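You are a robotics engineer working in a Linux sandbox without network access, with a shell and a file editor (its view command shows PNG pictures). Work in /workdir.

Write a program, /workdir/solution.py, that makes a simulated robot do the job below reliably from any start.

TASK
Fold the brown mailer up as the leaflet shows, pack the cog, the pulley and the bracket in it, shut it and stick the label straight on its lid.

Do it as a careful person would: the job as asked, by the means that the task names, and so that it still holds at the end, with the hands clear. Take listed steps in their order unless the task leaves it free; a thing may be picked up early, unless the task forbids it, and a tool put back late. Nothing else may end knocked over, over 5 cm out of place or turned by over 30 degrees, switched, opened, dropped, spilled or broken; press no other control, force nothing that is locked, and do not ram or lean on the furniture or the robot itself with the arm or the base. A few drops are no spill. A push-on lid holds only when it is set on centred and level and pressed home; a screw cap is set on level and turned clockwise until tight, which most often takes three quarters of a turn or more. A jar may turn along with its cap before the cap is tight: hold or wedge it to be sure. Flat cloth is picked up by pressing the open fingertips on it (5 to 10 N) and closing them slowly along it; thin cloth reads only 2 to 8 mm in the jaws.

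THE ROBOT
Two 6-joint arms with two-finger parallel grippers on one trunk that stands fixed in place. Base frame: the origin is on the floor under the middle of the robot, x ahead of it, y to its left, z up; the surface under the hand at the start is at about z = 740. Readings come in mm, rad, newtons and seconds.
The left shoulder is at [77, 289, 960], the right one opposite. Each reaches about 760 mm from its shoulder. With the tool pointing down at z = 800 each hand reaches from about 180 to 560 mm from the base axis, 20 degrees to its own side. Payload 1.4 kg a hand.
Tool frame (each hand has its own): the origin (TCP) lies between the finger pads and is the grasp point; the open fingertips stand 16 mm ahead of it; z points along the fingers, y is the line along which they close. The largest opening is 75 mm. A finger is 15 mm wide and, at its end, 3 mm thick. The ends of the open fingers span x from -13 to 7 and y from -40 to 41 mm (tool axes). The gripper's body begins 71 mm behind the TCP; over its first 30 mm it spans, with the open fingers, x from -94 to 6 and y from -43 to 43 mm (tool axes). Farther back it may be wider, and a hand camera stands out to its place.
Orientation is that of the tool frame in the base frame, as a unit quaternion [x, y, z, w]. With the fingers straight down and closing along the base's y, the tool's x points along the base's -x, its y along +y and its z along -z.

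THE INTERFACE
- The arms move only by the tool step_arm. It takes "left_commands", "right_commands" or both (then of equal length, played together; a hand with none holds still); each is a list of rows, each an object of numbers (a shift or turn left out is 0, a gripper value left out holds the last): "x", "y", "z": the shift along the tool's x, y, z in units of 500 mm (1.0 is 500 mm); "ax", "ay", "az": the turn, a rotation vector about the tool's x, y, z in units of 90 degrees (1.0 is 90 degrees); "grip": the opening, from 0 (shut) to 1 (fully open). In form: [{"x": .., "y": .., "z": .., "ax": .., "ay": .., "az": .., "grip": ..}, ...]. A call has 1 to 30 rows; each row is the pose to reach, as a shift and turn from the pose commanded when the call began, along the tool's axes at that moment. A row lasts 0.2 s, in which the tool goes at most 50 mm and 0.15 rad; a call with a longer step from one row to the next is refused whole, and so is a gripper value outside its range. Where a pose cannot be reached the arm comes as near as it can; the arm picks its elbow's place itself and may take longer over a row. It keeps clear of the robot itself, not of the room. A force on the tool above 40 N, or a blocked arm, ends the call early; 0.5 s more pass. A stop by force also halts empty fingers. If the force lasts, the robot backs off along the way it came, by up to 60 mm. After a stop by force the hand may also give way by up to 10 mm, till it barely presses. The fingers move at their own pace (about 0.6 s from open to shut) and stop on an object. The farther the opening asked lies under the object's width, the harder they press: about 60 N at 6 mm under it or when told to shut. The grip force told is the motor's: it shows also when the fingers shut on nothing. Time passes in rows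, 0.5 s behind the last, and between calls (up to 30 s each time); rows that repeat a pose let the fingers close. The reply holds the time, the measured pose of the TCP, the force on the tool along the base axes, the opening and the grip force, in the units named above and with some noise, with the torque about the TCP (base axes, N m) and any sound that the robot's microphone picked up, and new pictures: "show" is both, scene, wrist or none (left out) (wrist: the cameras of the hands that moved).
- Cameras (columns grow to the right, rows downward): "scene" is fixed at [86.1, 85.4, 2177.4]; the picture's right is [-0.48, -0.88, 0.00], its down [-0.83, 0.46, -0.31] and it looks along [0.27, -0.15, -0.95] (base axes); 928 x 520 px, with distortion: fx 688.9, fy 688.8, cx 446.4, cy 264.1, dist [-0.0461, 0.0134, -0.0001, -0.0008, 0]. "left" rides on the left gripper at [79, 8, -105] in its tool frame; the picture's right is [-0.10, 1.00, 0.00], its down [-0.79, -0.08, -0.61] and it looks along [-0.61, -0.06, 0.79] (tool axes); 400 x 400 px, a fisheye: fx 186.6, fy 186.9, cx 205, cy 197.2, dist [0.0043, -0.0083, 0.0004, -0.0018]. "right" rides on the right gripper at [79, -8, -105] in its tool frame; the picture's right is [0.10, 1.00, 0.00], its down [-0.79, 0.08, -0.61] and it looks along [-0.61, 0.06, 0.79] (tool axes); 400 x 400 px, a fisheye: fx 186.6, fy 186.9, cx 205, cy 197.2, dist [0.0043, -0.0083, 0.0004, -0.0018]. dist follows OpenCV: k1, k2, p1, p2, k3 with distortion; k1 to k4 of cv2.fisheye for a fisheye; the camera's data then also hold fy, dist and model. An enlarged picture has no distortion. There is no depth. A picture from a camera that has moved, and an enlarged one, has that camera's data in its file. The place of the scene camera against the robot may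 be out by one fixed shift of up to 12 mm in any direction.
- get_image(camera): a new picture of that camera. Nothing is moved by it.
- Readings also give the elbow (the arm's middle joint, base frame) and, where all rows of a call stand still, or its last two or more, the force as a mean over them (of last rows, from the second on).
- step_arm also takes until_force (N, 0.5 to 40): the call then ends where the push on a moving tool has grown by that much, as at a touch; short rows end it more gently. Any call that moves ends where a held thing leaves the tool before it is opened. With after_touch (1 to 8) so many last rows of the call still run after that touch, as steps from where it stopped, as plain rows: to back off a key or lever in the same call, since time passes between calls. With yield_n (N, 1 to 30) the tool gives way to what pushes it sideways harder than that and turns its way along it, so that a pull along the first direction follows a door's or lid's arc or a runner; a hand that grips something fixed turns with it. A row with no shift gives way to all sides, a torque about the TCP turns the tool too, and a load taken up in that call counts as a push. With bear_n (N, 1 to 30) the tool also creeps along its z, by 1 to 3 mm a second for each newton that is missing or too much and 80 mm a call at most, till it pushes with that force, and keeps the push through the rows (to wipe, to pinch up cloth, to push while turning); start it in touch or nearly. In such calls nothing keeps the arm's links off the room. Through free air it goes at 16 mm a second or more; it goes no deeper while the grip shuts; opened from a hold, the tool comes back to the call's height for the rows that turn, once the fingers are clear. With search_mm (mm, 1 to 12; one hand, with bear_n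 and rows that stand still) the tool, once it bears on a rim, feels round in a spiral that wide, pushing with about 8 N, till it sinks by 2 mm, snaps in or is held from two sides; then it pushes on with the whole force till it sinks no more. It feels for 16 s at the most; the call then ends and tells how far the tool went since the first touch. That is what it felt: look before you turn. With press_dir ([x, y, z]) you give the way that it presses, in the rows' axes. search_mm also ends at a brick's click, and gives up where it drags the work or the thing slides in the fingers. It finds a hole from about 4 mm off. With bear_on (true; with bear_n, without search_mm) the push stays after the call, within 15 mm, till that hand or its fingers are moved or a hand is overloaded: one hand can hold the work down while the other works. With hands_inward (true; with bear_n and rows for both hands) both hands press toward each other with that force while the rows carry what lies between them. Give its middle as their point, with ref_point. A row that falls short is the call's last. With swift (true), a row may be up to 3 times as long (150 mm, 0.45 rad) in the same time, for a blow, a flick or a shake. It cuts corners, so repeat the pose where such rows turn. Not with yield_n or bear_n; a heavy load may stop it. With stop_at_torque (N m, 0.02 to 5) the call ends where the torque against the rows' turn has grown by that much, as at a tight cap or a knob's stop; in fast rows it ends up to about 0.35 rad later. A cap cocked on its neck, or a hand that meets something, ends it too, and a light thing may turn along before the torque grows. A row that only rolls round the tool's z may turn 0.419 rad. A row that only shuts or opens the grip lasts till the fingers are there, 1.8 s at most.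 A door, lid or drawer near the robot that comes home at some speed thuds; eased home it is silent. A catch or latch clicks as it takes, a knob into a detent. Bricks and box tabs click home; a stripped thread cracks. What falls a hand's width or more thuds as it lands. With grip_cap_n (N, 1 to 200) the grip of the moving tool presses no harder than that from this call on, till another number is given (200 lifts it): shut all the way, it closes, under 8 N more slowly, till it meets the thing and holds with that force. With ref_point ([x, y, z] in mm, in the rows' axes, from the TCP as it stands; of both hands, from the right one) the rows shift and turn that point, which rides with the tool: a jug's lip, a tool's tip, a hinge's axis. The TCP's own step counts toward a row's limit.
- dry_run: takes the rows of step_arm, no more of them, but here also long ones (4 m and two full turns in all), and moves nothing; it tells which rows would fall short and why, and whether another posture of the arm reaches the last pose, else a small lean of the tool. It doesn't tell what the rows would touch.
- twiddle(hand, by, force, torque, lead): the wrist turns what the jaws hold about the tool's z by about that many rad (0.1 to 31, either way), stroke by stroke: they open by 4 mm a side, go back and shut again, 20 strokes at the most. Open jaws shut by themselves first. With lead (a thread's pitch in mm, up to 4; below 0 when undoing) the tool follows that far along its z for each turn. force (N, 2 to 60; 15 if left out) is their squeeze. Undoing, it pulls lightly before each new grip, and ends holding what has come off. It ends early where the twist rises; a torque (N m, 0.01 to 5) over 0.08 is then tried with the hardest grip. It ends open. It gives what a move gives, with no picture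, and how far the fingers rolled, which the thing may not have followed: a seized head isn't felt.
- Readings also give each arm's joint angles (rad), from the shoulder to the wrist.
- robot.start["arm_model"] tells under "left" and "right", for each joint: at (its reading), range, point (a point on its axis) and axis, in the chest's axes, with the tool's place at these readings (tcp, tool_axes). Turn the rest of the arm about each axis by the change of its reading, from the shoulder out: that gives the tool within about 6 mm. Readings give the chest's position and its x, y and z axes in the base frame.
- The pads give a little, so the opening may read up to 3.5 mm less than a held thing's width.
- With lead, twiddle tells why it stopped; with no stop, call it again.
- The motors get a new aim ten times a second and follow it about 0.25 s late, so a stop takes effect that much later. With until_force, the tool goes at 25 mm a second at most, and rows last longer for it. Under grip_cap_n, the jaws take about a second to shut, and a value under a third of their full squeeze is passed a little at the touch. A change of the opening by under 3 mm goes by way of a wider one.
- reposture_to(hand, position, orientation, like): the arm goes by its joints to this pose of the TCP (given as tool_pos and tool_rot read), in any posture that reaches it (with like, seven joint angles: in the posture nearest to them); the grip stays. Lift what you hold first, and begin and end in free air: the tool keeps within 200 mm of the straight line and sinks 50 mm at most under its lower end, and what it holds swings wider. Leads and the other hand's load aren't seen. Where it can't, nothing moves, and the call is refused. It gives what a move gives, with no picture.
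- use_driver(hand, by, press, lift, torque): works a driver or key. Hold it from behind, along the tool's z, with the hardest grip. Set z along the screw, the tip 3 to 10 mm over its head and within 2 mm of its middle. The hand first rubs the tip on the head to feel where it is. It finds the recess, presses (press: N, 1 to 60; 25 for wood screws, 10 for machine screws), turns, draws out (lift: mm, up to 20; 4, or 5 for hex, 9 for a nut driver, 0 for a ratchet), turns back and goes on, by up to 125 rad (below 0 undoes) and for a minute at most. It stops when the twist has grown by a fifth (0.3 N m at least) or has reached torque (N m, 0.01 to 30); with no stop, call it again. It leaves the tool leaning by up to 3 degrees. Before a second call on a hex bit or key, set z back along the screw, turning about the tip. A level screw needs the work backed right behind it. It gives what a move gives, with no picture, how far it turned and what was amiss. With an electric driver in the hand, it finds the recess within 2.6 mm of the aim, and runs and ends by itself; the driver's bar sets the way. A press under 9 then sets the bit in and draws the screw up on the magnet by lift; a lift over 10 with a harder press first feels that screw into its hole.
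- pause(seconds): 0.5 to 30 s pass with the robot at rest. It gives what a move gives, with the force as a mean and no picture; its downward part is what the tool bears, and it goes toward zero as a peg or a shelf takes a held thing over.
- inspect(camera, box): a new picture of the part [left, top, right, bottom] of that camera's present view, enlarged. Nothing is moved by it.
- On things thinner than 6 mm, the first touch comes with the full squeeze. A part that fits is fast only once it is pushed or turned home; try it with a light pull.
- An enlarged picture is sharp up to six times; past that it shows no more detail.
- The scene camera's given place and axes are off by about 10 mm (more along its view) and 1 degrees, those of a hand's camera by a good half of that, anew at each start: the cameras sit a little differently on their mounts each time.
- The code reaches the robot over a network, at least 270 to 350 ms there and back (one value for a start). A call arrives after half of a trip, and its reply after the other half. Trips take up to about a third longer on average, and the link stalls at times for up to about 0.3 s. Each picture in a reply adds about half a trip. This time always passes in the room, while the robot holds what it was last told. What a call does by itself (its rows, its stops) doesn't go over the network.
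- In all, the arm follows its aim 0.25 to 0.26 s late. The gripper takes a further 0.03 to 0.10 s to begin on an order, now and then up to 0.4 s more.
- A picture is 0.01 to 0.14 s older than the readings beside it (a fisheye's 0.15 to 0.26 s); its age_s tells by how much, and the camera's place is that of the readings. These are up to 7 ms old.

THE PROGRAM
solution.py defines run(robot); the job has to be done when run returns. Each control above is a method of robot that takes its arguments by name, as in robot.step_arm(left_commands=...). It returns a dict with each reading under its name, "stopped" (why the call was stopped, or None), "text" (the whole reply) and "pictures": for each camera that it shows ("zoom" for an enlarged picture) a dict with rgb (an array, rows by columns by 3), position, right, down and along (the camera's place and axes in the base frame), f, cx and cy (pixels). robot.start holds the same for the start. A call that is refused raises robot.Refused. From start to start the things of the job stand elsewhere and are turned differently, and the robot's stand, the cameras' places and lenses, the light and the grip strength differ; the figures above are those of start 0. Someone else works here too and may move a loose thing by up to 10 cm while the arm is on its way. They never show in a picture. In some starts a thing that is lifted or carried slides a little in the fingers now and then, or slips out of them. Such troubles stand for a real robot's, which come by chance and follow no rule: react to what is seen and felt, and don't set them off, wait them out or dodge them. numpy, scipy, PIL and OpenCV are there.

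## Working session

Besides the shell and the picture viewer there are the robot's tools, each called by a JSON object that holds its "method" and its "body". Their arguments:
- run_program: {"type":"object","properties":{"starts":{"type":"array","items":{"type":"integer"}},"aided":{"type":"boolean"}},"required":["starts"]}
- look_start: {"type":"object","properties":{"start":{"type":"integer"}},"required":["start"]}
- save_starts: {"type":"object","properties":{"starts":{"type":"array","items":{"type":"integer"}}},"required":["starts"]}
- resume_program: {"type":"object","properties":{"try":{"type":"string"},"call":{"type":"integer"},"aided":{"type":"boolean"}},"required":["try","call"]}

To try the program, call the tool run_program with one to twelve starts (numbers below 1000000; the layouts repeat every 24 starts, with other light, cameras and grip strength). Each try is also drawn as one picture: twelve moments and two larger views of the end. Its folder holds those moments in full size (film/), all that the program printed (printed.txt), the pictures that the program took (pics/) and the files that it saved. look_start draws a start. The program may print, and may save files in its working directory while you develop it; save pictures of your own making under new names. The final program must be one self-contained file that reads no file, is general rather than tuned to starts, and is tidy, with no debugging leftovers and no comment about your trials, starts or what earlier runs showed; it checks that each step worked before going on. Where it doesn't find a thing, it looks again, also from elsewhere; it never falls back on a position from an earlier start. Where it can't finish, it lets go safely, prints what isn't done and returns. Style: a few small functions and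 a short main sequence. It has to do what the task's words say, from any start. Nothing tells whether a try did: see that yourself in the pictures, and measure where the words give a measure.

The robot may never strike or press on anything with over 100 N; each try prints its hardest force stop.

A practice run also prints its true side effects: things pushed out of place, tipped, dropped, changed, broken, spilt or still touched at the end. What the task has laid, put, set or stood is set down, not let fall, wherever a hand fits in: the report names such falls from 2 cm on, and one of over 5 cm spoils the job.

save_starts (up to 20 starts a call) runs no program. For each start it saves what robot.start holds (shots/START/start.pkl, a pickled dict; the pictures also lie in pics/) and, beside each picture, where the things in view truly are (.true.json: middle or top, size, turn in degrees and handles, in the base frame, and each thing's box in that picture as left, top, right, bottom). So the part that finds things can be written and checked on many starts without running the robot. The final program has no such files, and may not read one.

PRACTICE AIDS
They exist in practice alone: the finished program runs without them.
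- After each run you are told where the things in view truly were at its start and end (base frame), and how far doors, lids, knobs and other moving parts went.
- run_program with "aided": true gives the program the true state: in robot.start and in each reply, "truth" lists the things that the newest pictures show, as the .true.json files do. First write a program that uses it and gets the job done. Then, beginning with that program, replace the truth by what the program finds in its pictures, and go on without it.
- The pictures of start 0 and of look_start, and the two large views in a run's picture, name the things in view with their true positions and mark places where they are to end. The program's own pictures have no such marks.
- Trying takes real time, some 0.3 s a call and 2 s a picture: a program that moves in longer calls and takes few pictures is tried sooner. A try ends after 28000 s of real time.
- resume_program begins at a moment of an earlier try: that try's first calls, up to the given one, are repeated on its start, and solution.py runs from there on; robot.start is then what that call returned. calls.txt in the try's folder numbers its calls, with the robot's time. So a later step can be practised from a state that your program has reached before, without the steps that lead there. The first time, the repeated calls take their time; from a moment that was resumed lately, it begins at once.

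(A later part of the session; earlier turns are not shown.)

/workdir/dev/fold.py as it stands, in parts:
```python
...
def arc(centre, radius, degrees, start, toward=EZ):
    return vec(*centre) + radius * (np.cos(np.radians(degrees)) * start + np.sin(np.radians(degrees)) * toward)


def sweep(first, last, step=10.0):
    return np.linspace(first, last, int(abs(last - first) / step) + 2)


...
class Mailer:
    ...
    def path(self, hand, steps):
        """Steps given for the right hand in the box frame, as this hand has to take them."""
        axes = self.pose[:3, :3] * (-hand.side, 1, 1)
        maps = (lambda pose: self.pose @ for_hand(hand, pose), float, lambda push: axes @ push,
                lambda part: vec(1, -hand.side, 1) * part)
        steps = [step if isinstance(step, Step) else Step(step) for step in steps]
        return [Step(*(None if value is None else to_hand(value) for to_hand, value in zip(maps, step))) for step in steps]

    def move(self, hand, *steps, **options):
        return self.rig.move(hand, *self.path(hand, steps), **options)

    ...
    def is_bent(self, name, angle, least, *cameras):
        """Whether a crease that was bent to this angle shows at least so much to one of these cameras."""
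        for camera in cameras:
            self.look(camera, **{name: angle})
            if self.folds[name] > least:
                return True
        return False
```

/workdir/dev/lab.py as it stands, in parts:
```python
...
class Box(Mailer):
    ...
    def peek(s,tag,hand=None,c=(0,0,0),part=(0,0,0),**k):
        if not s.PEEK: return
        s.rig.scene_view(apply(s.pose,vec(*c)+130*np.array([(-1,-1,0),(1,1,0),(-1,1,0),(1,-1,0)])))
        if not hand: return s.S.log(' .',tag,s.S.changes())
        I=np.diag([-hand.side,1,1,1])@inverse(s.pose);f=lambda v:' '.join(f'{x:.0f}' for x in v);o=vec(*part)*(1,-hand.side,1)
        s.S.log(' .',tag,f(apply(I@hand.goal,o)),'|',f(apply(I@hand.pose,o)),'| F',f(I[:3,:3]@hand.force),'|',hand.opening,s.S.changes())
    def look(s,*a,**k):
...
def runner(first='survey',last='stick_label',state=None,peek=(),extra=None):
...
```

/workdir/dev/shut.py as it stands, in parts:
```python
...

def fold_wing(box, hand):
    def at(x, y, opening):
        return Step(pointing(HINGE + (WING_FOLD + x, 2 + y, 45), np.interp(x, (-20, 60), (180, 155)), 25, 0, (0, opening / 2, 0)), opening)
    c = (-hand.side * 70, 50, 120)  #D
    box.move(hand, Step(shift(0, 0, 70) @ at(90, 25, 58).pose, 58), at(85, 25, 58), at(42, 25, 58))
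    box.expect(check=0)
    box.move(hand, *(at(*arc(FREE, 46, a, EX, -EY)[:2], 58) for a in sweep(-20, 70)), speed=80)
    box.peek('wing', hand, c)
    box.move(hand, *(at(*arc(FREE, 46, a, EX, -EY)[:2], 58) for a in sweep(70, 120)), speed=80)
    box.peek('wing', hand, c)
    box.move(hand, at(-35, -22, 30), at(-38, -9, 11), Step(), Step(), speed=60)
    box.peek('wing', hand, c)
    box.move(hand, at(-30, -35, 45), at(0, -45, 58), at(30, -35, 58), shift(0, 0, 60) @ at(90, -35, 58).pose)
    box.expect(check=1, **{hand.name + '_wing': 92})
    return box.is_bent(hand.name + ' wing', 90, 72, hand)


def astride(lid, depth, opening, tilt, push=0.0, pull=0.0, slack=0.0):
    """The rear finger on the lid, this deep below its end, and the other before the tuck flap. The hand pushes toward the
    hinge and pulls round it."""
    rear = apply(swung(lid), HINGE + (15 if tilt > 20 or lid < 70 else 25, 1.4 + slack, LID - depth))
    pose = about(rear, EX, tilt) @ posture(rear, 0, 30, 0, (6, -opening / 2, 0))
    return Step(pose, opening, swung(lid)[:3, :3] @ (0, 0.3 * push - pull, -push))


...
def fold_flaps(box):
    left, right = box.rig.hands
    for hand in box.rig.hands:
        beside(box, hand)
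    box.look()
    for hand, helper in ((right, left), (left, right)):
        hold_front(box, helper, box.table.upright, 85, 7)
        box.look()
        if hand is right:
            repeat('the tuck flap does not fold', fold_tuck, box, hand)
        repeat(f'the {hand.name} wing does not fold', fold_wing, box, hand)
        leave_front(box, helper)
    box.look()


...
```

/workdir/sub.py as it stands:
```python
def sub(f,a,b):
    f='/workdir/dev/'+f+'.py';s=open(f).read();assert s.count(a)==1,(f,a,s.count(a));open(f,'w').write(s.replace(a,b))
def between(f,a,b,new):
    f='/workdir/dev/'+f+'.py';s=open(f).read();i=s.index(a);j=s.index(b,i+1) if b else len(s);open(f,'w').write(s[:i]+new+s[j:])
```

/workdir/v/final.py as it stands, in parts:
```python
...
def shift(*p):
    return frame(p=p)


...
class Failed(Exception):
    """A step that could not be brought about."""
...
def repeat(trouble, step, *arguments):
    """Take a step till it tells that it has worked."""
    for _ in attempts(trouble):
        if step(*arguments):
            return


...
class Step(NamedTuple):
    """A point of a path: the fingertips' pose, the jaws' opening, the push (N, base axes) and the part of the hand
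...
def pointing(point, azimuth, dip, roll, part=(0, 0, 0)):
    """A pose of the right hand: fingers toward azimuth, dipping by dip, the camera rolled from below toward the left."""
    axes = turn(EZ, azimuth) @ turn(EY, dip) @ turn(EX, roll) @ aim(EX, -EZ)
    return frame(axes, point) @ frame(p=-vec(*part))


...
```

```bash
cd /workdir; cat dev/arm.py dev/lab.py
```

```text
from cam import *
import re
from typing import NamedTuple

# ---------------------------------------------------------------- the arms
OPEN = 75.0
STIFFNESS = vec(80, 80, 80, 10, 10, 10)             # N m a radian
MOST_GIVE = 112.0                                   # mm; an arm farther from its command counts as blocked
FRICTION = vec(.004, .007, .004, .004, .004, .004)  # rad by which a joint trails its command
# Prior spread of an arm's errors: its base, joint zeros, sag under gravity, play, and the camera's mount.
ERROR_SPREAD = np.array([[4, 4, 4, .012, .015, .012], [.012, .012, .012, .04, .03, .03],
                         [0, .001, .001, .005, .005, 0], [0, 0, 0, .002, .002, 0], [6, 6, 8, .008, .008, .008]])


class Failed(Exception):
    """A step that could not be brought about."""


def require(condition, trouble):
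    if not condition:
        raise Failed(trouble)


def attempts(trouble, count=3):
    """Counts the attempts at a step. A loop that uses them all up has failed."""
    yield from range(count)
    raise Failed(trouble)


def repeat(trouble, step, *arguments):
    """Take a step till it tells that it has worked."""
    for _ in attempts(trouble):
        if step(*arguments):
            return


def gravity_torques(hand, q):
    points, axes, tips = chain(hand, q)
    centres = np.array([points[0], (points[1] + points[2]) / 2, (points[2] + points[3]) / 2, points[4], points[5],
                        apply(tips, (-44, 0, -85))])
    weights = vec(0, 1.47, 0.98, 0.47, 0.4, 0.75) * 9.81e-3
    arms = np.array([weights[j:] @ (centres[j:] - points[j]) for j in range(6)])
    return arms[:, 0] * axes[:, 1] - arms[:, 1] * axes[:, 0]


def true_tips(hand, q, errors, load=None):
    """Where the fingertips really are when the motors read q."""
    load = gravity_torques(hand, q) if load is None else load
    foot = frame(p=(60, 300 * SIDE[hand], 900))
    bent = q + errors[1] + errors[2] * load + errors[3] * np.tanh(load / 0.1)
    return foot @ nudge(errors[0]) @ inverse(foot) @ chain(hand, bent)[2]


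class Step(NamedTuple):
    """A point of a path: the fingertips' pose, the jaws' opening, the push (N, base axes) and the part of the hand
    that pushes (fingertip frame). None keeps the last."""
    pose: np.ndarray = None
    grip: float = None
    push: np.ndarray = None
    part: np.ndarray = None


FREE = np.zeros(3)
SHUT = (Step(grip=0), Step(), Step())


class Hand:
    """One arm: its calibration, its last command and its last readings. Poses are those of the fingertips."""

    def __init__(self, name, start):
        self.name, self.side = name, SIDE[name]
        self.errors = np.zeros_like(ERROR_SPREAD)
        self.read(start)
        self.lens = View(start['pictures'][name])
        self.mount = inverse(self.reading) @ self.lens.pose
        self.grip = self.opening
        self.anchor(self.q, True)

    def read(self, reply):
        def get(key):
            return reply[f'{self.name}_{key}']
        self.reading = frame(Rot.from_quat(get('tool_rot')).as_matrix(), get('tool_pos')) @ frame(p=TIP)
        self.q = solve_arm(self.name, self.reading, np.delete(get('joint angles'), 2), -1)[0]
        self.opening = get('opening')
        self.force = np.array(reply.get(f'{self.name}_mean force', get('ft_force')))  #D

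    def anchor(self, q, adrift=False):
        """Take these angles as the command. After a stop it is known only roughly: the hand is adrift."""
        self.goal_q = self.command_q = q
        self.push = self.part = FREE
        self.lead, self.adrift = np.zeros(6), adrift

    @property
    def pose(self):
        return true_tips(self.name, self.q, self.errors)

    @property
    def goal(self):
        return true_tips(self.name, self.goal_q, self.errors)

    @property
    def camera(self):
        return self.pose @ self.mount @ nudge(self.errors[4])

    def joints(self, T, q=None):
        """The motor angles at which the fingertips really are at T, and their margin to the joints' ends."""
        if q is None:
            q = solve_arm(self.name, T)[0]
        for _ in range(2):
            q, margin = solve_arm(self.name, chain(self.name, q)[2] @ inverse(true_tips(self.name, q, self.errors)) @ T, q)
        return q, margin

    def step(self, row=None):
        """The step that a planned row stands for, or the present command."""
        if row is None:
            return Step(self.goal, self.grip, self.push, self.part)
        return Step(true_tips(self.name, row[:6], self.errors), row[6], row[7:10], row[10:])

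    def is_free(self):
        return not self.push.any() and self.opening < self.grip + 1 and self.goal[2, 3] > TABLE + 90

    def faces(self, pose):
        return unit(pose[:3, 3] - self.camera[:3, 3]) @ self.camera[:3, 2] > 0.6

    def holds_card(self):
        return 1 < self.opening < 9

    def plan(self, path, speed):
        """One (motor angles, opening, push, part, twist) a row along a path of steps, at this speed (mm a second)."""
        rows, now, q = [], self.step(), self.goal_q
        for to in path:
            to = to if isinstance(to, Step) else Step(to)
            to = Step(*(a if b is None else b for a, b in zip(now if to.push is None else now._replace(part=FREE), to)))
            now = now if now.push.any() else now._replace(part=to.part)
            strain = np.linalg.norm(to.push - now.push)
            angle = np.linalg.norm(rotvec(now.pose[:3, :3].T @ to.pose[:3, :3])) + 0.025 * strain
            length = distance(to.pose, now.pose) + 2 * strain
            n = int(max(max(length, 80 * angle) / (0.2 * speed), angle / 0.1, abs(to.grip - now.grip) / min(25, 0.2 * speed))) + 1
            for t in np.arange(1, n + 1) / n:
                q, margin = self.joints(blend(now.pose, to.pose, t), q)
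                require(margin > -0.22, f'the {self.name} arm cannot reach {np.round(to.pose[:3, 3])}')
                rows.append(np.hstack([q, *(a + t * (b - a) for a, b in zip(now[1:], to[1:]))]))
            now = to
        return rows

    def advance(self, row):
        """Take up a planned row. The command runs ahead of it by the joints' friction and by their give under the push."""
        q, self.grip, self.push, self.part = row[:6], row[6], row[7:10], row[10:]
        self.lead = np.clip(self.lead + 3 * (q - self.goal_q), -FRICTION, FRICTION)
        points, axes, tips = chain(self.name, q)
        give = self.push @ jacobian(points, axes, apply(tips, self.part))[:3] / 1000 / STIFFNESS
        give /= max(1.0, np.linalg.norm(jacobian(points, axes, apply(tips, -TIP))[:3] @ give) / MOST_GIVE)
        self.goal_q, self.command_q = q, np.clip(q + self.lead + give, Q_LOW + 0.005, Q_HIGH - 0.005)

    def commands(self, rows):
        def tcp():
            return chain(self.name, self.command_q)[2] @ frame(p=-TIP)
        origin, commands = inverse(tcp()), []
        for row in rows:
            jaws = {} if row[6] == self.grip else {'grip': float(np.clip(row[6] / OPEN, 0, 1))}
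            self.advance(row)
            T = origin @ tcp()
            values = [*T[:3, 3] / 500, *rotvec(T[:3, :3]) / (np.pi / 2)]
            commands.append(dict(zip(('x', 'y', 'z', 'ax', 'ay', 'az'), map(float, values)), **jaws))
        return commands


class Rig:
    """The robot with both hands and the scene camera, in the frame of the table."""
    jolts = 0  #D

    def __init__(self, robot):
        self.robot = robot
        self.left, self.right = self.hands = [Hand(name, robot.start) for name in HANDS]
        self.scene = View(robot.start['pictures']['scene'])
        self.scene_error, self.clicks, self.jolts = np.eye(4), 0, 0

    def take(self, reply):
        self.clicks += 'click' in reply['text']
        self.jolts += bool(reply['stopped']) and 'left the tool' not in reply['stopped']
        for hand in self.hands:
            hand.read(reply)
        return reply

    def move(self, hand, *path, **options):
        return self.move_both({hand: path}, **options)

    def move_both(self, paths, speed=150, loose=True, **options):
        """Follow one path for each hand, all ending together. Tells whether they were followed to the end.
        Where the jaws are only loose round the work, losing touch with it is no reason to stop."""
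        plans = {hand: hand.plan(path, speed) for hand, path in paths.items()}
        n = max(map(len, plans.values()))
        plans = {hand: [plan[((i + 1) * len(plan) - 1) // n] for i in range(n)] for hand, plan in plans.items()}
        first, jolts = 0, self.jolts
        while first < n:
            rows = {f'{hand.name}_commands': hand.commands(plan[first:first + 30]) for hand, plan in plans.items()}
            resting = {hand: hand.q for hand in self.hands if hand not in plans}
            reply = self.take(self.robot.step_arm(**rows, **options))
            if not reply['stopped'] and 'out of reach' not in reply['text']:
                first += 30
                continue
            first += int(re.search(r'row (\d+)', reply['stopped'] or reply['text'])[1])
            holding = {hand: [hand.step()] for hand in resting}
            for hand in self.hands:
                if reply['stopped'] or f'{hand.name} hand out of reach' in reply['text']:
                    hand.anchor(resting.get(hand, hand.q), True)
            while True:
                if not loose or self.jolts > jolts + 1 or first > n:
                    return False
                if self.move_both({**holding, **{hand: [hand.step(plan[first - 1])] for hand, plan in plans.items()}}, loose=False):
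                    break
                first += 1
        for hand in plans:
            if hand.adrift and hand.is_free():
                self.reposture(hand, hand.goal)
        return True

    def reposture(self, hand, T):
        """Go through free air by the joints. Tells whether the robot found a way."""
        q = max(hand.joints(T, hand.goal_q), hand.joints(T), key=lambda way: round(way[1], 2))[0]
        tcp = chain(hand.name, q)[2] @ frame(p=-TIP)
        try:
            self.take(self.robot.reposture_to(hand=hand.name, position=tcp[:3, 3].tolist(),
                                              orientation=Rot.from_matrix(tcp[:3, :3]).as_quat().tolist(),
                                              like=np.insert(q, 2, 0).tolist()))
        except self.robot.Refused as why:
            note('refused', why)  #D
            return False
        hand.anchor(q)
        return True

    def jump(self, hand, T):
        """Go through free air, if need be after drawing the hand up and out to its own side."""
        for _ in attempts(f'the {hand.name} arm finds no way'):
            if self.reposture(hand, T):
                return
            self.move(hand, shift(*0.4 * (vec(300, 400 * hand.side, TABLE + 280) - hand.goal[:3, 3])) @ hand.goal)

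    def settle(self, hand):
        """Wait till the arm has stopped swinging."""
        for _ in range(8):
            before = hand.reading
            self.take(self.robot.pause(seconds=0.5))
            if np.linalg.norm(hand.reading - before) < 1.5:
                return

    def hand_view(self, hand, points=None):
        """A picture from a hand's camera, enlarged to these points if any are given."""
        self.settle(hand)
        hand.lens.pose = hand.reading @ hand.mount
        return self.view(hand.name, hand.lens, hand.camera @ inverse(hand.lens.pose), points)

    def scene_view(self, points=None):
        return self.view('scene', self.scene, self.scene_error, points)

    def view(self, camera, whole, error, points):
        if points is None:
            view = View(self.robot.get_image(camera=camera)['pictures'][camera])
        else:
            pixels, size = whole.project(apply(inverse(error), points)), vec(*whole.rgb.shape[1::-1])
            low = np.clip(pixels.min(0), 0, size - 30)
            box = [int(v) for v in (*low, *np.clip(pixels.max(0), low + 30, size))]
            view = View(self.robot.inspect(camera=camera, box=box)['pictures']['zoom'])
        view.pose = error @ view.pose
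        return view
from shape import *
from main import *
from exp import body_gap,table_gap,both_gaps,offset
import traceback,time
def fmt(a):
    if isinstance(a,(float,np.floating)): return f'{a:.2f}'.rstrip('0').rstrip('.') if abs(a)<10 else f'{a:.0f}'
    if isinstance(a,(tuple,list,np.ndarray)): return '('+' '.join(fmt(round(x,1) if isinstance(x,float) else x) for x in a)+')'
    return str(a)
ab=lambda k:''.join(w[0] for w in k.split()).upper() if ' ' in k else k
class Box(Mailer):
    G=np.eye(4);PEEK=False
    def expect(s,**k): pass
    def fine(s,side): pass
    def peek(s,tag,hand=None,c=(0,0,0),part=(0,0,0),**k):
        if not s.PEEK: return
        s.rig.scene_view(apply(s.pose,vec(*c)+130*np.array([(-1,-1,0),(1,1,0),(-1,1,0),(1,-1,0)])))
        if not hand: return s.S.log(' .',tag,s.S.changes())
        I=np.diag([-hand.side,1,1,1])@inverse(s.pose);f=lambda v:' '.join(f'{x:.0f}' for x in v);o=vec(*part)*(1,-hand.side,1)
        s.S.log(' .',tag,f(apply(I@hand.goal,o)),'|',f(apply(I@hand.pose,o)),'| F',f(I[:3,:3]@hand.force),'|',hand.opening,s.S.changes())
    def look(s,*a,**k):
        import inspect
        who=[f.function for f in inspect.stack(0)[1:] if f.function not in('is_bent','has_stayed')][0]+('*' if a and a[0] else '');prior=(s.pose,dict(s.folds),k)
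        try: super().look(*a,**k)
        finally:
            e='';T=None
            if any(t['name']=='brown mailer' for t in s.S.truth):
                T=s.G@true_box(s.S.truth,False);d=xyyaw(inverse(T)@s.pose);tf=true_folds(s.S.truth)
                e=('ERR '+fmt(d) if np.abs(d).max()>1.6 else '')+''.join(f' !{ab(n)}{s.folds[n]-v:+.0f}' for n,v in tf.items() if abs(s.folds[n]-v)>(5 if n in('front','back','lid') else 12))
            s.S.log(who,s.S.changes() if T is not None else fmt(xyyaw(s.pose))+' '+' '.join(f'{ab(n)}={v:.0f}' for n,v in s.folds.items() if abs(v-prior[1][n])>2.5),e,fmt(s.seen) if s.seen<.75 else '')
            v=s.rig.last;rgb=v.rgb;v.rgb=cv2.imencode('.png',np.uint8(rgb))[1];pickle.dump((who,v,prior,T,dict(s.S.folds),s.pose,s.folds),open(f'look{s.S.n}.pkl','wb'));v.rgb=rgb
class SpyRig(Rig):
    def view(s,*a):
        s.last=super().view(*a);return s.last
def runner(first='survey',last='stick_label',state=None,peek=(),extra=None):
    def run(robot):
        n0=int(re.findall(r'state(\d+)',state)[0]) if state else 0
        S=Spy(robot,n0)
        if state:
            box,job,S.folds=pickle.load(open(state,'rb'));box.rig.robot=S;S.changes();box.table=job.get('table') or box.table
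            for h in box.rig.hands:
                if not hasattr(h,'lens'): h.lens=View(S.get_image(camera=h.name)['pictures'][h.name])
        else: box,job=Box(SpyRig(S)),{}
        box.S=S
        def tell(*a):
            if a[0]=='G':
                if S.truth: box.G=a[1]@inverse(true_box(S.truth));S.log('G',fmt(xyyaw(a[1])-xyyaw(true_box(S.truth))))
            elif a[0]=='found':
                t=[t for t in S.truth if t['name']==a[1]];d=wrap(xyyaw(inverse(box.G)@a[2])-[*t[0]['centre'][:2],t[0]['yaw']])[:2+(a[1] in('bracket','label'))] if t else xyyaw(a[2])
                if np.abs(d).max()>3 or a[3]<.65: S.log('found',a[1],fmt(d),fmt(a[3]))
            else: S.log(*map(fmt,a))
        NOTES[0]=tell;names=[p.__name__ for p in PHASES];t0=time.time()
        try:
            for p in ([extra] if extra else PHASES[names.index(first):names.index(last)+1]):
                box.PEEK=p.__name__ in peek;S.stops=0;p(box)
                box.S=box.rig.robot=box.rig.last=None;pickle.dump((box,job,S.folds),open(f'state{S.n}_{p.__name__}.pkl','wb'));box.S=box.rig.robot=S
                S.log('==',p.__name__)
        except Exception:
            S.log('FAIL',' '.join(re.sub(r'File ".*/(\w+).py", line (\d+), in',r'\1:\2',l.strip()) for l in traceback.format_exc().split('\n')[2:] if not l.startswith('    '))[-500:])
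    return run
def resume(run,after,last=None,**k):
    import glob
    names=[p.__name__ for p in PHASES];first=names[min(names.index(after)+1,len(names)-1)]
    return runner(first,last or first,glob.glob(f'/workdir/runs/{run}/state*_{after}.pkl')[0],**k)
def load(run,phase):
    import glob
    return pickle.load(open(glob.glob(f'/workdir/runs/{run}/state*_{phase}.pkl')[0],'rb'))[:2]
def picture(run,n):
    """the picture of call n"""
    import glob
    t=open(f'/workdir/runs/{run}/full.txt').read();calls=[int(c) for c in re.findall(r'^#(\d+) (?:inspect|get_image)',t,re.M)]
    fs=sorted(glob.glob(f'/workdir/runs/{run}/pics/*.png'),key=lambda f:int(f.split('/')[-1].split('_')[0]))[-len(calls):];f=fs[calls.index(n)]
    return View({**json.load(open(f[:-3]+'json')),'rgb':cv2.imread(f)[...,::-1]})
def angles(run,n,hand):
    t=open(f'/workdir/runs/{run}/full.txt').read()+f'\n#{n+1} ';t=t[:t.index(f'\n#{n+1} ')]
    g=lambda k:eval(re.findall(hand.name+'_'+k+r': ([^\n]*)',t)[-1])
    hand.read({f'{hand.name}_{k}':g(k) for k in('tool_rot','tool_pos','joint angles','opening','ft_force')})
```

```bash
cd /workdir; cat dev/fold.py dev/box.py
```

```text
from calib import *

# ---------------------------------------------------------------- handling the mailer
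def arc(centre, radius, degrees, start, toward=EZ):
    return vec(*centre) + radius * (np.cos(np.radians(degrees)) * start + np.sin(np.radians(degrees)) * toward)


def sweep(first, last, step=10.0):
    return np.linspace(first, last, int(abs(last - first) / step) + 2)


def folded(panels, points, folds):
    frames = np.array(list(panel_frames(folds).values()))[panels]
    return np.einsum('nij,nj->ni', frames[:, :3, :3], points) + frames[:, :3, 3]


def visible_edges(eye, folds):
    """Points on the cut edges and sharp creases that an eye (box frame) sees: their panels, and their places and
    directions on the flat blank."""
    names, edges = list(PANELS) + ['nothing'], []
    for i, (name, (points, outward)) in enumerate(RIMS.items()):
        creases = {PANELS[name][0]: name, **{child: child for child in folds if PANELS[child][0] == name}}
        sharp = [abs(folds.get(creases.get(names[j]), 90)) > 45 for j in panel_at(points + outward)]
        edges += [(np.full(sum(sharp), i), points[sharp] + z * EZ, np.cross(EZ, outward[sharp])) for z in (0, CARD)]
    panels, points, along = map(np.concatenate, zip(*edges))
    places, seen = folded(panels, points, folds), np.ones(len(points), bool)
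    for i, T in enumerate(panel_frames(folds).values()):
        start = apply(inverse(T), places)
        rays = unit(apply(inverse(T), eye) - start)
        for z in (0, CARD):
            way = (z - start[:, 2:]) / rays[:, 2:]
            seen &= (way[:, 0] < 2) | (panel_at(start + way * rays) != i)
    return panels[seen], points[seen], along[seen]


def climb(strengths, slopes, x, tries):
    """The change of x (in standard deviations) that shifts most edge points, at these slopes, onto strong places."""
    random, rows, middle = np.random.default_rng(0), np.arange(len(slopes)), strengths.shape[1] // 2
    steps = np.vstack([0 * x, random.normal(size=(tries - 1, len(x))) - x])
    ways = np.vstack([np.eye(len(x)), np.linalg.svd(slopes, full_matrices=False)[2]])
    for span, blur in ((2.5, 5), (1.5, 3), (0.4, 1.5)):
        near = np.max([np.roll(strengths, d, 1) * np.exp(-0.5 * (d / blur) ** 2) for d in range(-12, 13)], 0)
        for way in ways:
            options = steps[:, None] + span * np.linspace(-1, 1, 15)[:, None] * np.abs(np.linspace(-1, 1, 15))[:, None] * way
            cells = np.clip(2 * options @ slopes.T + middle + 0.5, 0, 2 * middle).astype(int)
            scores = near[rows, cells].sum(-1) - 1.2 * np.sum((x + options) ** 2, -1)
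            steps = options[np.arange(tries), scores.argmax(1)]
    return steps[scores.max(1).argmax()]


class Tracker:
    """Fits the mailer's edges to one picture."""

    def __init__(self, view):
        self.view, self.light = view, np.log(cv2.GaussianBlur(view.rgb, (0, 0), 0.7) + 25)
        warmth = view.chroma().sum(-1)
        grey = cv2.morphologyEx(np.uint8(warmth < 0.45 * np.percentile(warmth, 70)), cv2.MORPH_OPEN, np.ones((4, 4)))
        self.arms = np.float32(cv2.dilate(grey, np.ones((9, 9))))

    def profiles(self, pose, folds, reach):
        """The edge points that should show, the picture's direction across each, how like an edge the picture is at
        each half pixel that way, and which points no arm hides."""
        panels, points, along = visible_edges(apply(inverse(pose), self.view.pose[:3, 3]), folds)
        places, ahead = (apply(pose, folded(panels, p, folds)) for p in (points, points + along))
        at, normals = across(self.view, places, ahead - places)
        lines = at[:, None] + normals[:, None] * np.arange(-reach, reach + 0.1, 0.5)[:, None]
        light = sum(sample(self.light, lines + d * normals[:, None, ::-1] * (1, -1)) for d in range(-3, 4)) / 7
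        change = np.linalg.norm(np.gradient(light, axis=1), axis=2)
        change -= cv2.morphologyEx(change, cv2.MORPH_OPEN, np.ones((1, 13)))
        clear = (sample(self.arms, lines) < 0.5) & self.view.holds(lines)
        return panels, points, normals, clear * change ** 2 / (change ** 2 + 0.025 ** 2), clear[:, 2 * reach]

    def evidence(self, pose, folds):
        """How many edge points show where they should, and how many are missing."""
        *_, strengths, clear = self.profiles(pose, folds, 7)
        shown = strengths[:, 10:19].max(1) > 0.4
        return vec(np.sum(clear & shown), np.sum(clear & ~shown))

    def fit(self, pose, folds, bent):
        def state(x):
            return pose @ planar(*x[:3] * (6, 6, 3)), {name: folds[name] + d * (10 if name in bent else 4) for name, d in zip(folds, x[3:])}
        def pixels(x):
            at, angles = state(x)
            return self.view.project(apply(at, folded(panels, points, angles)))
        x = np.zeros(3 + len(folds))
        for tries in (12, 4, 1):
            panels, points, normals, strengths, _ = self.profiles(*state(x), 50)
            moves = np.array([pixels(x + 0.1 * d) for d in np.eye(len(x))]) - pixels(x)
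            x = x + climb(strengths, np.sum(moves * normals, -1).T / 0.1, x, tries)
        return state(x)

    def find(self, pose, folds, bent):
        """The pose and folds that fit best, where the bent creases may be far from the given angles.
        Also gives the share of edge points that then show."""
        expected = folds
        pose, folds = self.fit(pose, folds, bent)
        for name in bent:
            def rating(angle):
                return self.evidence(pose, {**folds, name: angle}) @ (1, -1) - abs(angle - expected[name]) / 6
            angles = folds[name] + np.arange(-90, 41, 5 if 'ear' in name else 3)
            angle = max(angles[angles > (-40 if 'ear' in name else -5)], key=rating, default=0.0)
            if abs(angle - folds[name]) > 8:
                pose, folds = self.fit(pose, {**folds, name: angle}, bent)
        shown, missing = self.evidence(pose, folds)
        return pose, folds, shown / (shown + missing + 15)


ABOVE = None        # the scene camera, where a hand may be named for its camera


class Mailer:
    """The mailer as it was last seen: its pose and the angles of its creases. Moves the hands in its frame."""

    def __init__(self, rig):
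        self.rig, self.table, self.pose, self.folds = rig, None, None, dict.fromkeys(list(PANELS)[1:], 0.0)

    def path(self, hand, steps):
        """Steps given for the right hand in the box frame, as this hand has to take them."""
        axes = self.pose[:3, :3] * (-hand.side, 1, 1)
        maps = (lambda pose: self.pose @ for_hand(hand, pose), float, lambda push: axes @ push,
                lambda part: vec(1, -hand.side, 1) * part)
        steps = [step if isinstance(step, Step) else Step(step) for step in steps]
        return [Step(*(None if value is None else to_hand(value) for to_hand, value in zip(maps, step))) for step in steps]

    def move(self, hand, *steps, **options):
        return self.rig.move(hand, *self.path(hand, steps), **options)

    def move_both(self, paths, **options):
        return self.rig.move_both({hand: self.path(hand, steps) for hand, steps in paths.items()}, **options)

    def press(self, hand, pose, grip, force, height=25):
        self.move(hand, Step(frame(p=height * EZ) @ pose, grip))
        self.move(hand, pose, Step(push=-force * EZ), speed=60)

    def release(self, hand, height=40):
        self.rig.move(hand, Step(push=FREE), frame(p=height * EZ) @ hand.goal, speed=100)

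    def look(self, hand=ABOVE, **expected):
        """Find the mailer and the angles of its creases again, from above or with a hand's camera.
        The creases named have been bent to about the given angles."""
        bent = {name.replace('_', ' '): angle for name, angle in expected.items()}
        self.folds.update(bent)
        near = surroundings(self.pose, self.folds, 40)
        fits = [Tracker(self.rig.hand_view(hand, near) if hand else self.rig.scene_view(near)).find(self.pose, self.folds, bent)]
        if fits[0][2] < 0.68:
            view = self.rig.scene_view(surroundings(self.pose, self.folds, 130))
            chart = Chart(view, self.pose, 480, 3)
            rough = chart.match(chart.of(card_map(view, self.pose)), faces_of(self.folds), self.pose, range(-48, 49, 3), 0.0002)[0]
            fits.append(Tracker(self.rig.scene_view(surroundings(rough, self.folds, 40))).find(rough, self.folds, bent))
        for other in self.rig.hands:
            pose, _, share = max(fits, key=lambda fit: fit[2])
            if share <= 0.55 and other is not hand and other.faces(pose):
                fits.append(Tracker(self.rig.hand_view(other, surroundings(pose, self.folds, 40))).find(pose, self.folds, bent))
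                note('extra look', share, fits[-1][2])  #D
        pose, folds, share = max(fits, key=lambda fit: fit[2])
        self.seen = share  #D
        require(share > (0.42 if is_near(pose, self.pose) else 0.55), 'the mailer is not to be seen as it should be')
        self.pose, self.folds = pose, folds

    def has_stayed(self):
        """Look again, and tell whether the mailer is still where it was thought to be."""
        before = self.pose
        self.look()
        return is_near(self.pose, before)

    def is_bent(self, name, angle, least, *cameras):
        """Whether a crease that was bent to this angle shows at least so much to one of these cameras."""
        for camera in cameras:
            self.look(camera, **{name: angle})
            if self.folds[name] > least:
                return True
        return False
from kin import *
import cv2
from scipy.optimize import least_squares

# ---------------------------------------------------------------- the mailer
# Box frame: origin on the table under the middle of the floor panel, x to the right wall, y to the lid.
CARD = 2.8
HALF_LENGTH, HALF_DEPTH, WALL = 93.2, 51.5, 68.0
EAR_FOLD, WING_FOLD, LID_FOLD, TUCK_FOLD = 89.9, 82.2, 119.5, 219.3


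def mirrored(points, sx, sy):
    points = np.array(points, float) * (sx, sy)
    return points if sx * sy > 0 else points[::-1]


def both_halves(right_half):
    return np.vstack([right_half, mirrored(right_half, -1, 1)])


def cut_panels():
    """Each panel of the flat blank: its parent, a point on its crease, the crease's axis and its outline."""
    ear = [(89.9, 54.4), (133, 54.4), (136.8, 58), (136.8, 100.9), (112.5, 115.3), (89.9, 116.9)]
    wing = [(82.2, 121.6), (91.4, 122.7), (101.2, 126.1), (111.2, 132.1), (120.9, 140), (130.5, 150.5),
            (140.4, 163.6), (140.4, 190.8), (82.2, 212.1)]
    notch = [(0, -108.2), (6, -109.3), (9.6, -113), (10.9, -119.3)]
    panels = {
        'floor': (None, None, None, both_halves([(HALF_LENGTH, -HALF_DEPTH), (HALF_LENGTH, HALF_DEPTH)])),
        'front': ('floor', (0, -HALF_DEPTH), -EX, both_halves(notch + [(90.5, -119.3), (90.5, -HALF_DEPTH)])[:-1]),
        'back': ('floor', (0, HALF_DEPTH), EX, both_halves([(90.5, HALF_DEPTH), (90.5, LID_FOLD)])),
        'lid': ('back', (0, LID_FOLD), EX, both_halves([(WING_FOLD, LID_FOLD), (WING_FOLD, TUCK_FOLD)])),
        'tuck': ('lid', (0, TUCK_FOLD), EX, both_halves(
            [(77, TUCK_FOLD), (77, 256.6), (75.4, 266), (69.8, 274.6), (61.4, 280.2), (51.6, 282.1)])),
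    }
    for s, side in ((-1, 'left'), (1, 'right')):
        def add(name, parent, fold, outline, sy=1):
            panels[f'{side} {name}'] = (parent, (s * fold, 0), -s * EY, mirrored(outline, s, sy))
        add('front ear', 'front', EAR_FOLD, ear, -1)
        add('back ear', 'back', EAR_FOLD, ear)
        add('outer', 'floor', HALF_LENGTH, [(93.2, -52.7), (161.3, -52.7), (161.3, 52.7), (93.2, 52.7)])
        add('top', f'{side} outer', 161.3, [(161.3, -49), (168.1, -48.7), (168.1, 48.7), (161.3, 49)])
        add('inner', f'{side} top', 168.1, [(168.1, -48.7), (232.5, -45.6), (232.5, -9.7), (235.4, -8.4),
                                            (235.4, 8.4), (232.5, 9.7), (232.5, 45.6), (168.1, 48.7)])
        add('wing', 'lid', WING_FOLD, wing)
    return panels


PANELS = cut_panels()


def panel_frames(folds):
    """Where each panel's flat coordinates go, in the box frame, with the creases at these angles."""
    frames = {'floor': np.eye(4)}
    for name, (parent, point, axis, _) in list(PANELS.items())[1:]:
        frames[name] = frames[parent] @ about(vec(*point, CARD / 2), axis, folds.get(name, 0.0))
    return frames


def paint(polygons, shape):
    mask = np.zeros(shape, np.uint8)
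    for polygon in polygons:
        cv2.fillPoly(mask, [np.int32(np.clip(polygon, -1e4, 1e4) * 16)], 1, shift=4)
    return mask


PANEL_MAP = np.max([(i + 1) * paint([2 * panel[3] + 600], (1200, 1200)) for i, panel in enumerate(PANELS.values())], 0)


def panel_at(points):
    """The number of the panel at each point of the flat blank, or -1 beside it."""
    cells = np.clip(np.rint(2 * points + 600), 0, 1199).astype(int)
    return PANEL_MAP[cells[:, 1], cells[:, 0]].astype(int) - 1


def rim(outline, step):
    """Points spread along a counter-clockwise outline, and their outward normals."""
    points, normals = [], []
    for a, b in zip(outline, np.roll(outline, -1, 0)):
        n = int(np.linalg.norm(b - a) / step)
        for t in (np.arange(n) + 0.5) / max(n, 1):
            points.append(a + t * (b - a))
            normals.append(unit((b[1] - a[1], a[0] - b[0])))
    return np.reshape(points, (-1, 2)), np.reshape(normals, (-1, 2))


def raised(points, z=0.0):
    return np.column_stack([points, np.full(len(points), z)])


RIMS = {name: [raised(points) for points in rim(panel[3], 5)] for name, panel in PANELS.items()}


def faces_of(folds):
    """Both faces of every panel, as polygons in the box frame."""
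    return [apply(T, raised(PANELS[name][3], z)) for name, T in panel_frames(folds).items() for z in (0, CARD)]


def surroundings(pose, folds, margin=60):
    corners = apply(pose, np.vstack(faces_of(folds)))
    return np.vstack([corners + margin * way for way in (EX, -EX, EY, -EY)])
```

```bash
cd /workdir; cp -r dev dev_c11a; python - <<'E'
from sub import *
between('shut','def fold_wing','def astride','''def fold_wing(box, hand):
    """Push a wing round with one finger and pinch it against the lid. The lid gives way, so the finger's arc runs ahead."""
    def at(x, y, opening=62):
        tip = HINGE + (WING_FOLD + x, 2 + y, 45)
        return Step(pointing(tip, np.interp(x, (-20, 60), (180, 155)), 25, 0, (0, opening / 2, 0)), opening)
    c = (-hand.side * 70, 50, 120)  #D
    for give in (6, 14, 0):
        way = [arc((0, -np.interp(a, (-20, 20, 70, 120), (0, give, give, give / 3)), 0), 46, a, EX, -EY) for a in sweep(-20, 120)]
        box.move(hand, Step(shift(0, 0, 70) @ at(90, 25).pose, 62), at(85, 25), at(42, 25))
        box.move(hand, *(at(x, y) for x, y, _ in way), speed=80)
        box.peek('wing', hand, c)
        box.move(hand, at(-35, -22, 30), at(-38, -9, 11), Step(), Step(), speed=60)
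        box.peek('wing', hand, c)
        box.move(hand, at(-30, -35, 45), at(0, -45), at(30, -35), shift(0, 0, 60) @ at(90, -35).pose)
        if box.is_bent(hand.name + ' wing', 90, 72, hand):
            return
        box.look()
    raise Failed(f'the {hand.name} wing does not fold')


''')
sub('shut',"        repeat(f'the {hand.name} wing does not fold', fold_wing, box, hand)\n","        fold_wing(box, hand)\n")
sub('shut',"box.table.upright, 85, 7)","box.table.upright, 85, 11)")
E
cat > solution.py <<'E'
import sys; sys.path.insert(0,'/workdir/dev')
from lab import *
run=runner()
E
python -c "import solution"; cat dev/parts.py dev/table.py
```

```text
from fold import *

# ---------------------------------------------------------------- the parts
def circle(radius, centre=(0, 0)):
    return np.array([arc((*centre, 0), radius, a, EX, EY)[:2] for a in range(0, 360, 12)])


def prism(outline, height):
    return [raised(outline, z) for z in range(0, height + 1, 2)]


class Part(NamedTuple):
    """Its shape in slices, its colour (the logarithms of red to green and of green to blue) and its place along the box."""
    slices: list
    colour: tuple
    place: float


PARTS = {
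    'cog': Part(prism(circle(20.5), 16), (0.7, -1.1), -51),
    'bracket': Part(prism(vec((-22, -16), (22, -16), (22, -10), (-16, -10), (-16, 16), (-22, 16)), 16)
                    + prism(vec((-16, -10), (10, -10), (-16, 11)), 4), (-1.2, 0.17), 51),
    'pulley': Part(prism(circle(18.5), 16), (0.4, 2.2), 0),
}
PARTS_AREA = table_pose(490, 230)
PAD = (0.5, 0, -6)      # where the fingers hold a part (fingertip frame)
PACKING_PITCH = 40
HULL = np.array([(x, y * w, z) for z, back, w in ((0, -6, 38), (-20, -22, 43), (-50, -48, 55), (-75, -94, 62))
                 for x in (6, back) for y in (-1, 1)] + [(97, y, z) for y in (-20, 20) for z in (-116, -140)], float)


def spot_part(view, name, near, radius, least=0.4, swing=180):
    """The pose of a part that the view shows within radius of a pose, or None."""
    part, chart = PARTS[name], Chart(view, near @ shift(0, 0, 8), radius, max(1.0, radius / 200))
    chroma = view.chroma()
    along = chroma @ unit(part.colour)
    coloured = (along > 0.52 * np.linalg.norm(part.colour)) & (along > 0.96 * np.linalg.norm(chroma, axis=-1))
    score = chart.of(np.where(coloured, 1.0, -0.3 * (view.rgb.max(-1) > 70)))
    pose, mean = chart.match(score, part.slices, near, range(-swing, swing + 1, 4) if name == 'bracket' else [0])
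    spot_part.mean = mean  #D
    return pose if mean > least else None


def find_part(rig, name, overview):
    """Look closely at where a part shows from above or, if it does not, search for it with the hands' cameras."""
    pose = spot_part(overview, name, PARTS_AREA, 380, 0.08)
    if pose is not None:
        pose = spot_part(rig.scene_view(apply(pose, raised(circle(70)))), name, pose, 60)
    for hand, x, y in ((rig.left, 330, 420), (rig.left, 480, 300), (rig.left, 330, 220), (rig.right, 400, -300)):
        if pose is None:
            rig.jump(hand, posture((x, y, TABLE + 260), 180, 10))
            pose = spot_part(rig.hand_view(hand), name, table_pose(x + 100, y), 260)
            park(rig, hand)
    require(pose is not None, f'the {name} is nowhere to be seen')
    note('found', name, pose, spot_part.mean)  #D
    return pose


def find_parts(rig, names):
    overview = rig.scene_view(apply(PARTS_AREA, raised(circle(390))))
    return {name: find_part(rig, name, overview) for name in names}


def grasps(name, pitches):
    """Ways to take a part: the fingertips' pose in its frame, and its width there."""
    if name == 'bracket':
        ways = [((0, -13, 10), heading, 44) for heading in (-90, 90)]
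        ways += [(point, along + back + askew, 6) for point, along in (((11, -13, 17), 0), ((-19, 7, 17), 90))
                 for back in (0, 180) for askew in (-40, -20, 0, 20, 40) if len(pitches) > 1]
    else:
        ways = [((0, 0, 10), heading, np.ptp(PARTS[name].slices[0]) + 2) for heading in range(0, 360, 15)]
    return [(posture(point, heading, pitch, 0, PAD), width) for point, heading, width in ways for pitch in pitches
            if pitch < 43 + point[2] / 2]


def ease(hand, pose, others):
    """How freely the hand takes this pose at the table between other parts: 1 with ease, under 0 not at all."""
    hull = apply(pose, HULL)
    gaps = [np.maximum(hull[:, 0] - 162, hull[:, 2] - 860).min()]
    gaps += [np.maximum(np.linalg.norm(hull[:, :2] - T[:2, 3], axis=1) - 26, hull[:, 2] - TABLE - 18).min() for T in others]
    return min(1.0, min(gaps) / 20, solve_arm(hand.name, pose)[1] / 0.25) if min(gaps) > -25 else -9.0


def best_grasp(hand, name, pose, others, pitches):
    """The easiest way to take the part: its ease, the fingertips' pose in the part's frame, and the width there."""
    homeward = unit(vec(60, 300 * hand.side, TABLE) - pose[:3, 3])
    def rated(grasp, width):
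        T = pose @ grasp
        askew = (0.5 * abs(grasp[0, 1] * grasp[1, 1]) + 0.2 * (grasp[1, 3] > 0)) * (name == 'bracket')
        return ease(hand, T, others) + 0.1 * (np.cross(EZ, T[:3, 1]) @ homeward - 1) - 0.1 * abs(T[2, 2] + 0.8) - askew, grasp, width
    ways = [way for way in grasps(name, pitches) if (pose @ way[0])[:3, 0] @ homeward > -0.4]
    return max((rated(*way) for way in ways), key=lambda way: way[0])


def pick(rig, hand, name, places, pitches):
    """Take a part, with a last look from close by. Gives the fingertips' pose in its frame, or None if it is not held."""
    others = [pose for other, pose in places.items() if other != name]
    _, grasp, width = best_grasp(hand, name, places[name], others, pitches)
    rig.move(hand, Step(grip=min(OPEN, width + 28)))
    rig.jump(hand, shift(0, 0, 65) @ places[name] @ grasp @ shift(0, 0, -60))
    seen = spot_part(rig.hand_view(hand, apply(places[name], raised(circle(60), 8))), name, places[name], 70, swing=12)
    note('close look', name, None if seen is None else ((inverse(places[name]) @ seen)[:2, 3], yaw_of(inverse(places[name]) @ seen)), spot_part.mean)  #D
    if seen is not None and distance(seen, places[name]) < 20:
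        rig.move(hand, shift(0, 0, 25) @ seen @ grasp, shift(0, 0, 8) @ seen @ grasp, seen @ grasp, Step(), *SHUT, Step(), speed=100)
        note('grasped', hand.opening, width)  #D
        if max(1.5, width - 7) < hand.opening < max(20, width + 5) and rig.move(hand, shift(0, 0, 35) @ seen @ grasp, speed=70, loose=False):
            return grasp
        rig.move(hand, Step(grip=min(OPEN, width + 28)), Step())
    rise(rig, hand)
    return None


def rise(rig, hand):
    rig.move(hand, Step(push=FREE), shift(0, 0, max(0, TABLE + 130 - hand.goal[2, 3])) @ hand.goal)
    park(rig, hand)


def is_ready(hand, name, places, table):
    """Whether the part lies out of the mailer's way, and so that it can be taken for packing."""
    others = [pose for other, pose in places.items() if other != name]
    return table.is_aside(places[name], 34) and best_grasp(hand, name, places[name], others, [PACKING_PITCH])[0] > 0.4


def put_aside(rig, hand, name, places, table):
    """Move a part to the nearest place where it is ready for packing."""
    others = [pose for other, pose in places.items() if other != name]
    grasp = pick(rig, hand, name, places, (-10, 5, 20, 30, PACKING_PITCH, 47, 51))
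    if grasp is None:
        return
    def laid(x, y):
        heading = np.degrees(np.arctan2(300 * hand.side - y, 60 - x))
        return table_pose(x, y, heading - yaw_of(grasp))
    def cost(pose):
        crowding = sum(max(0, 85 - distance(pose, other)) for other in others)
        fit = min(ease(hand, pose @ grasp, others), best_grasp(hand, name, pose, others, [PACKING_PITCH])[0])
        return distance(pose, places[name]) / 600 + crowding / 20 - 2 * fit
    spots = [laid(x, y) for x in range(380, 641, 40) for y in range(340, 561, 35) if table.is_aside(table_pose(x, y), 46)]
    if name == 'bracket' and grasp[0, 3] > 7:
        spots = [spot @ planar(0, 0, yaw) for spot in spots for yaw in (-65, 65)]
    first, last = places[name], min(spots, key=cost, default=places[name])
    swing = yaw_of(last @ grasp) % 360 - yaw_of(first @ grasp) % 360
    way = [shift(*t * (last[:3, 3] - first[:3, 3]) + 35 * EZ) @ first @ planar(0, 0, t * swing) @ grasp for t in (0.33, 0.67, 1)]
    note('aside', name, first[:2, 3], last[:2, 3], swing)  #D
    if rig.move(hand, *way, speed=120, loose=False):
        rig.move(hand, last @ grasp, Step(push=-1.5 * EZ), speed=25, loose=False)
    rig.move(hand, Step(grip=min(OPEN, hand.opening + 20), push=FREE), Step(), Step())
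    rise(rig, hand)


def make_ready(rig, names, table, only=None):
    """Bring the parts (or only one of them) out of the mailer's way and within easy reach. Gives their poses."""
    for _ in range(4 * len(names)):
        places = find_parts(rig, names)
        waiting = [name for name in names if only in (None, name) and not is_ready(rig.left, name, places, table)]
        if not waiting:
            return places
        put_aside(rig, rig.left, max(waiting, key=lambda name: places[name][1, 3]), places, table)
    raise Failed('the parts cannot be brought out of the way')


def lay_in(box, hand, x):
    """Carry the held part round the open lid and set it down on the floor of the box."""
    bank, opening = 18 * np.sign(x), hand.opening + 9
    pose = posture((x, 7 if x else 11, 13 + 0.35 * abs(bank)), -90, PACKING_PITCH if x else 38, bank, PAD)
    way = [shift(*p) @ pose for p in ((235 - x, -40, 110), (0, -45, 110), (-0.25 * x, -15, 70), (-0.12 * x, -3, 28))]
    down = [shift(0, 0, z) @ pose for z in (10, 5, 0)] + [Step(push=-EZ), Step(push=-2 * EZ)]
    if box.rig.move(hand, shift(0, 0, 40) @ hand.goal, *box.path(hand, way[:1]), speed=120, loose=False):
        box.look()
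        box.move(hand, *way, *down, speed=70, loose=False)
        back = [T for T in way[::-1] if T[2, 3] > hand.goal[2, 3] - TABLE - 10]
        box.move(hand, Step(grip=opening, push=FREE), Step(), Step(), *back, speed=80)
    rise(box.rig, hand)


def is_packed(box, name):
    """Whether the part shows inside the box, from above or else to the left hand's camera."""
    rig, floor = box.rig, box.pose @ shift(0, 0, CARD)
    def shows(view):
        pose = spot_part(view, name, floor, 100)
        note('packed?', name, None if pose is None else (inverse(floor) @ pose)[:2, 3], spot_part.mean)  #D
        return pose is not None and np.all(np.abs((inverse(floor) @ pose)[:2, 3]) < (80, 45))
    inside = apply(floor, raised(circle(120)))
    if shows(rig.scene_view(inside)):
        return True
    aloft = posture((150, -50, 160), 0)
    rig.jump(rig.left, box.pose @ for_hand(rig.left, aloft))
    box.move(rig.left, Step(posture((-40, -32, 115), 0), OPEN))
    view = rig.hand_view(rig.left, inside)
    box.move(rig.left, aloft)
    park(rig, rig.left)
    return shows(view)


def pack(box):
    rig, names = box.rig, list(PARTS)
    for _ in range(5 * len(PARTS)):
        box.look()
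        places = make_ready(rig, names, box.table, names[0])
        if pick(rig, rig.left, names[0], places, [PACKING_PITCH]) is not None:
            lay_in(box, rig.left, PARTS[names[0]].place)
            box.look()
            names = names[1:] if is_packed(box, names[0]) else names
        if not names:
            return
    raise Failed(f'the {names[0]} does not get into the box')
from parts import *

# ---------------------------------------------------------------- the place to work
BLANK_MIDDLE, BLANK_RADIUS = vec(0, 45, 0), 252
# What the hands and the mailer sweep at the height of the things on the table (box frame).
FLAT_ROOM = both_halves([(250, -200), (296, -25), (296, 100), (240, 150), (150, 200), (77, 282)])
UPRIGHT_ROOM = both_halves([(265, -200), (310, -125), (318, 45), (330, 75), (326, 125), (245, 150), (150, 200)])
FEEDER = both_halves([(30, -40), (60, -16), (60, 102)])     # with the label that juts out from it, in the label's frame
LOW_ROOM = both_halves([(262, -50), (285, 50), (285, 130), (180, 270)])


def distances(mask):
    """From each cell to the edge of a mask, below 0 inside it."""
    return cv2.distanceTransform(np.uint8(mask == 0), cv2.DIST_L2, 5) - cv2.distanceTransform(np.uint8(mask > 0), cv2.DIST_L2, 5)


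class Table:
    """The table as the scene camera shows it, and the places chosen on it for the flat blank and for the box."""

    def __init__(self, view, blank, places, label):
        self.chart = chart = Chart(view, table_pose(500, 0), 640, 4)
        card, light = chart.of(card_map(view, blank)), chart.of(view.rgb[..., 0])
        x, y = chart.points[..., 0], chart.points[..., 1]
        wood = cv2.morphologyEx(np.uint8((card < 0) & (light > 0.68 * np.median(light[card < 0]))), cv2.MORPH_OPEN, np.ones((3, 3)))
        self.front, self.left = x[0, wood.sum(0) > 0.35 * wood.sum(0).max()].min(), y[wood.sum(1) > 0.3 * wood.sum(1).max(), 0].max()
        loose = chart.cover(faces_of({}), blank) + sum(chart.cover([raised(circle(34), 8)], pose) for pose in places)
        busy = (card == 0) & chart.seen & (x > self.front + 30) & (y < self.left - 12) & (distances(loose) > 2)
        busy = cv2.morphologyEx(np.uint8(busy), cv2.MORPH_OPEN, np.ones((4, 4)))
        busy = cv2.morphologyEx(busy, cv2.MORPH_CLOSE, np.ones((9, 9))) + chart.cover([raised(FEEDER, TABLE - label[2, 3])], label)
        self.room = chart.cell * distances(busy)
        self.flat = self.station(375, 100, rim(FLAT_ROOM, 10)[0])
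        self.upright = self.station(405, 75, rim(UPRIGHT_ROOM, 10)[0])
        way = apply(self.flat, BLANK_MIDDLE) - apply(blank, BLANK_MIDDLE)
        swept = sum(chart.cover(faces_of({}), shift(*t * way) @ blank) for t in np.linspace(0, 1, 9))
        swept += chart.cover([raised(circle(BLANK_RADIUS + 12, BLANK_MIDDLE[:2])), raised(LOW_ROOM)], self.flat)
        self.aside = chart.cell * distances(swept + chart.cover([raised(LOW_ROOM)], self.upright))

    def at(self, values, points):
        return sample(values, self.chart.cells(points).reshape(1, -1, 2)).min()

    def station(self, best_x, inset, outline):
        """The place nearest to best_x that is at least inset from the table's edge and has room for the outline."""
        def cost(pose):
            lack = max(0, 14 - self.at(self.room, apply(pose, raised(outline)))) + max(0, self.front + inset - pose[0, 3])
            return abs(pose[0, 3] - best_x) + 0.3 * abs(pose[1, 3] - 25) + 4 * lack
        return min((table_pose(x, y, -90) for x in range(best_x - 15, 445, 5) for y in range(0, 126, 5)), key=cost)

    def is_aside(self, pose, margin):
        p = pose[:3, 3]
        return min(self.at(self.aside, p), self.at(self.room, p) - 15, p[0] - self.front, self.left - p[1]) > margin


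def slide(box, target, force=9.0):
    """Press both hands on the flat blank, either side of its middle, and slide it toward a pose."""
    rig, start, end = box.rig, box.pose @ shift(*BLANK_MIDDLE), target @ shift(*BLANK_MIDDLE)
    def spot(hand):
        spots = [hand.side * radius * blend(start, end, 0.5)[1, :3] for radius in (110, 100, 120, 130, 90, 80)]
        return next((p for p in spots if panel_at(circle(14, (BLANK_MIDDLE + p)[:2])).min() >= 0), spots[-1])
    def step(hand, t, height=2.0, press=force):
        at, ahead = (apply(blend(start, end, u), spot(hand) + height * EZ) for u in (t, t + 0.01))
        return Step(frame(aim((0.25, -0.3 * hand.side, -1), (-1, hand.side, 0)), at), 0.0, press * (0.55 * unit(ahead - at) - EZ))
    for hand in rig.hands:
        if hand.goal[2, 3] > TABLE + 150:
            rig.jump(hand, step(hand, 0, 120).pose)
    rig.move_both({hand: [step(hand, 0, 30, 0)] for hand in rig.hands})
    rig.move_both({hand: [step(hand, 0, press=0), Step(push=-force * EZ)] for hand in rig.hands}, speed=50)
    rig.move_both({hand: [step(hand, t) for t in np.linspace(0, 1, 7)] for hand in rig.hands}, speed=60)
    rig.move_both({hand: [Step(push=-force * EZ), Step(push=FREE), step(hand, 1, 30, 0)] for hand in rig.hands}, speed=80)
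    box.pose = target


def bring_blank(box, station):
    """Slide the flat blank to its station and turn it there till its lid points away from the robot."""
    middle = apply(station, BLANK_MIDDLE)
    for _ in range(14):
        box.look()
        off, yaw = np.linalg.norm(apply(box.pose, BLANK_MIDDLE) - middle), wrap(yaw_of(box.pose) - yaw_of(station))
        if off < 8 and abs(yaw) < 4:
            return
        slide(box, about(middle, EZ, yaw if off > 22 else yaw - np.clip(yaw, -62, 62)) @ station)
    raise Failed('the blank does not slide to its place')
```

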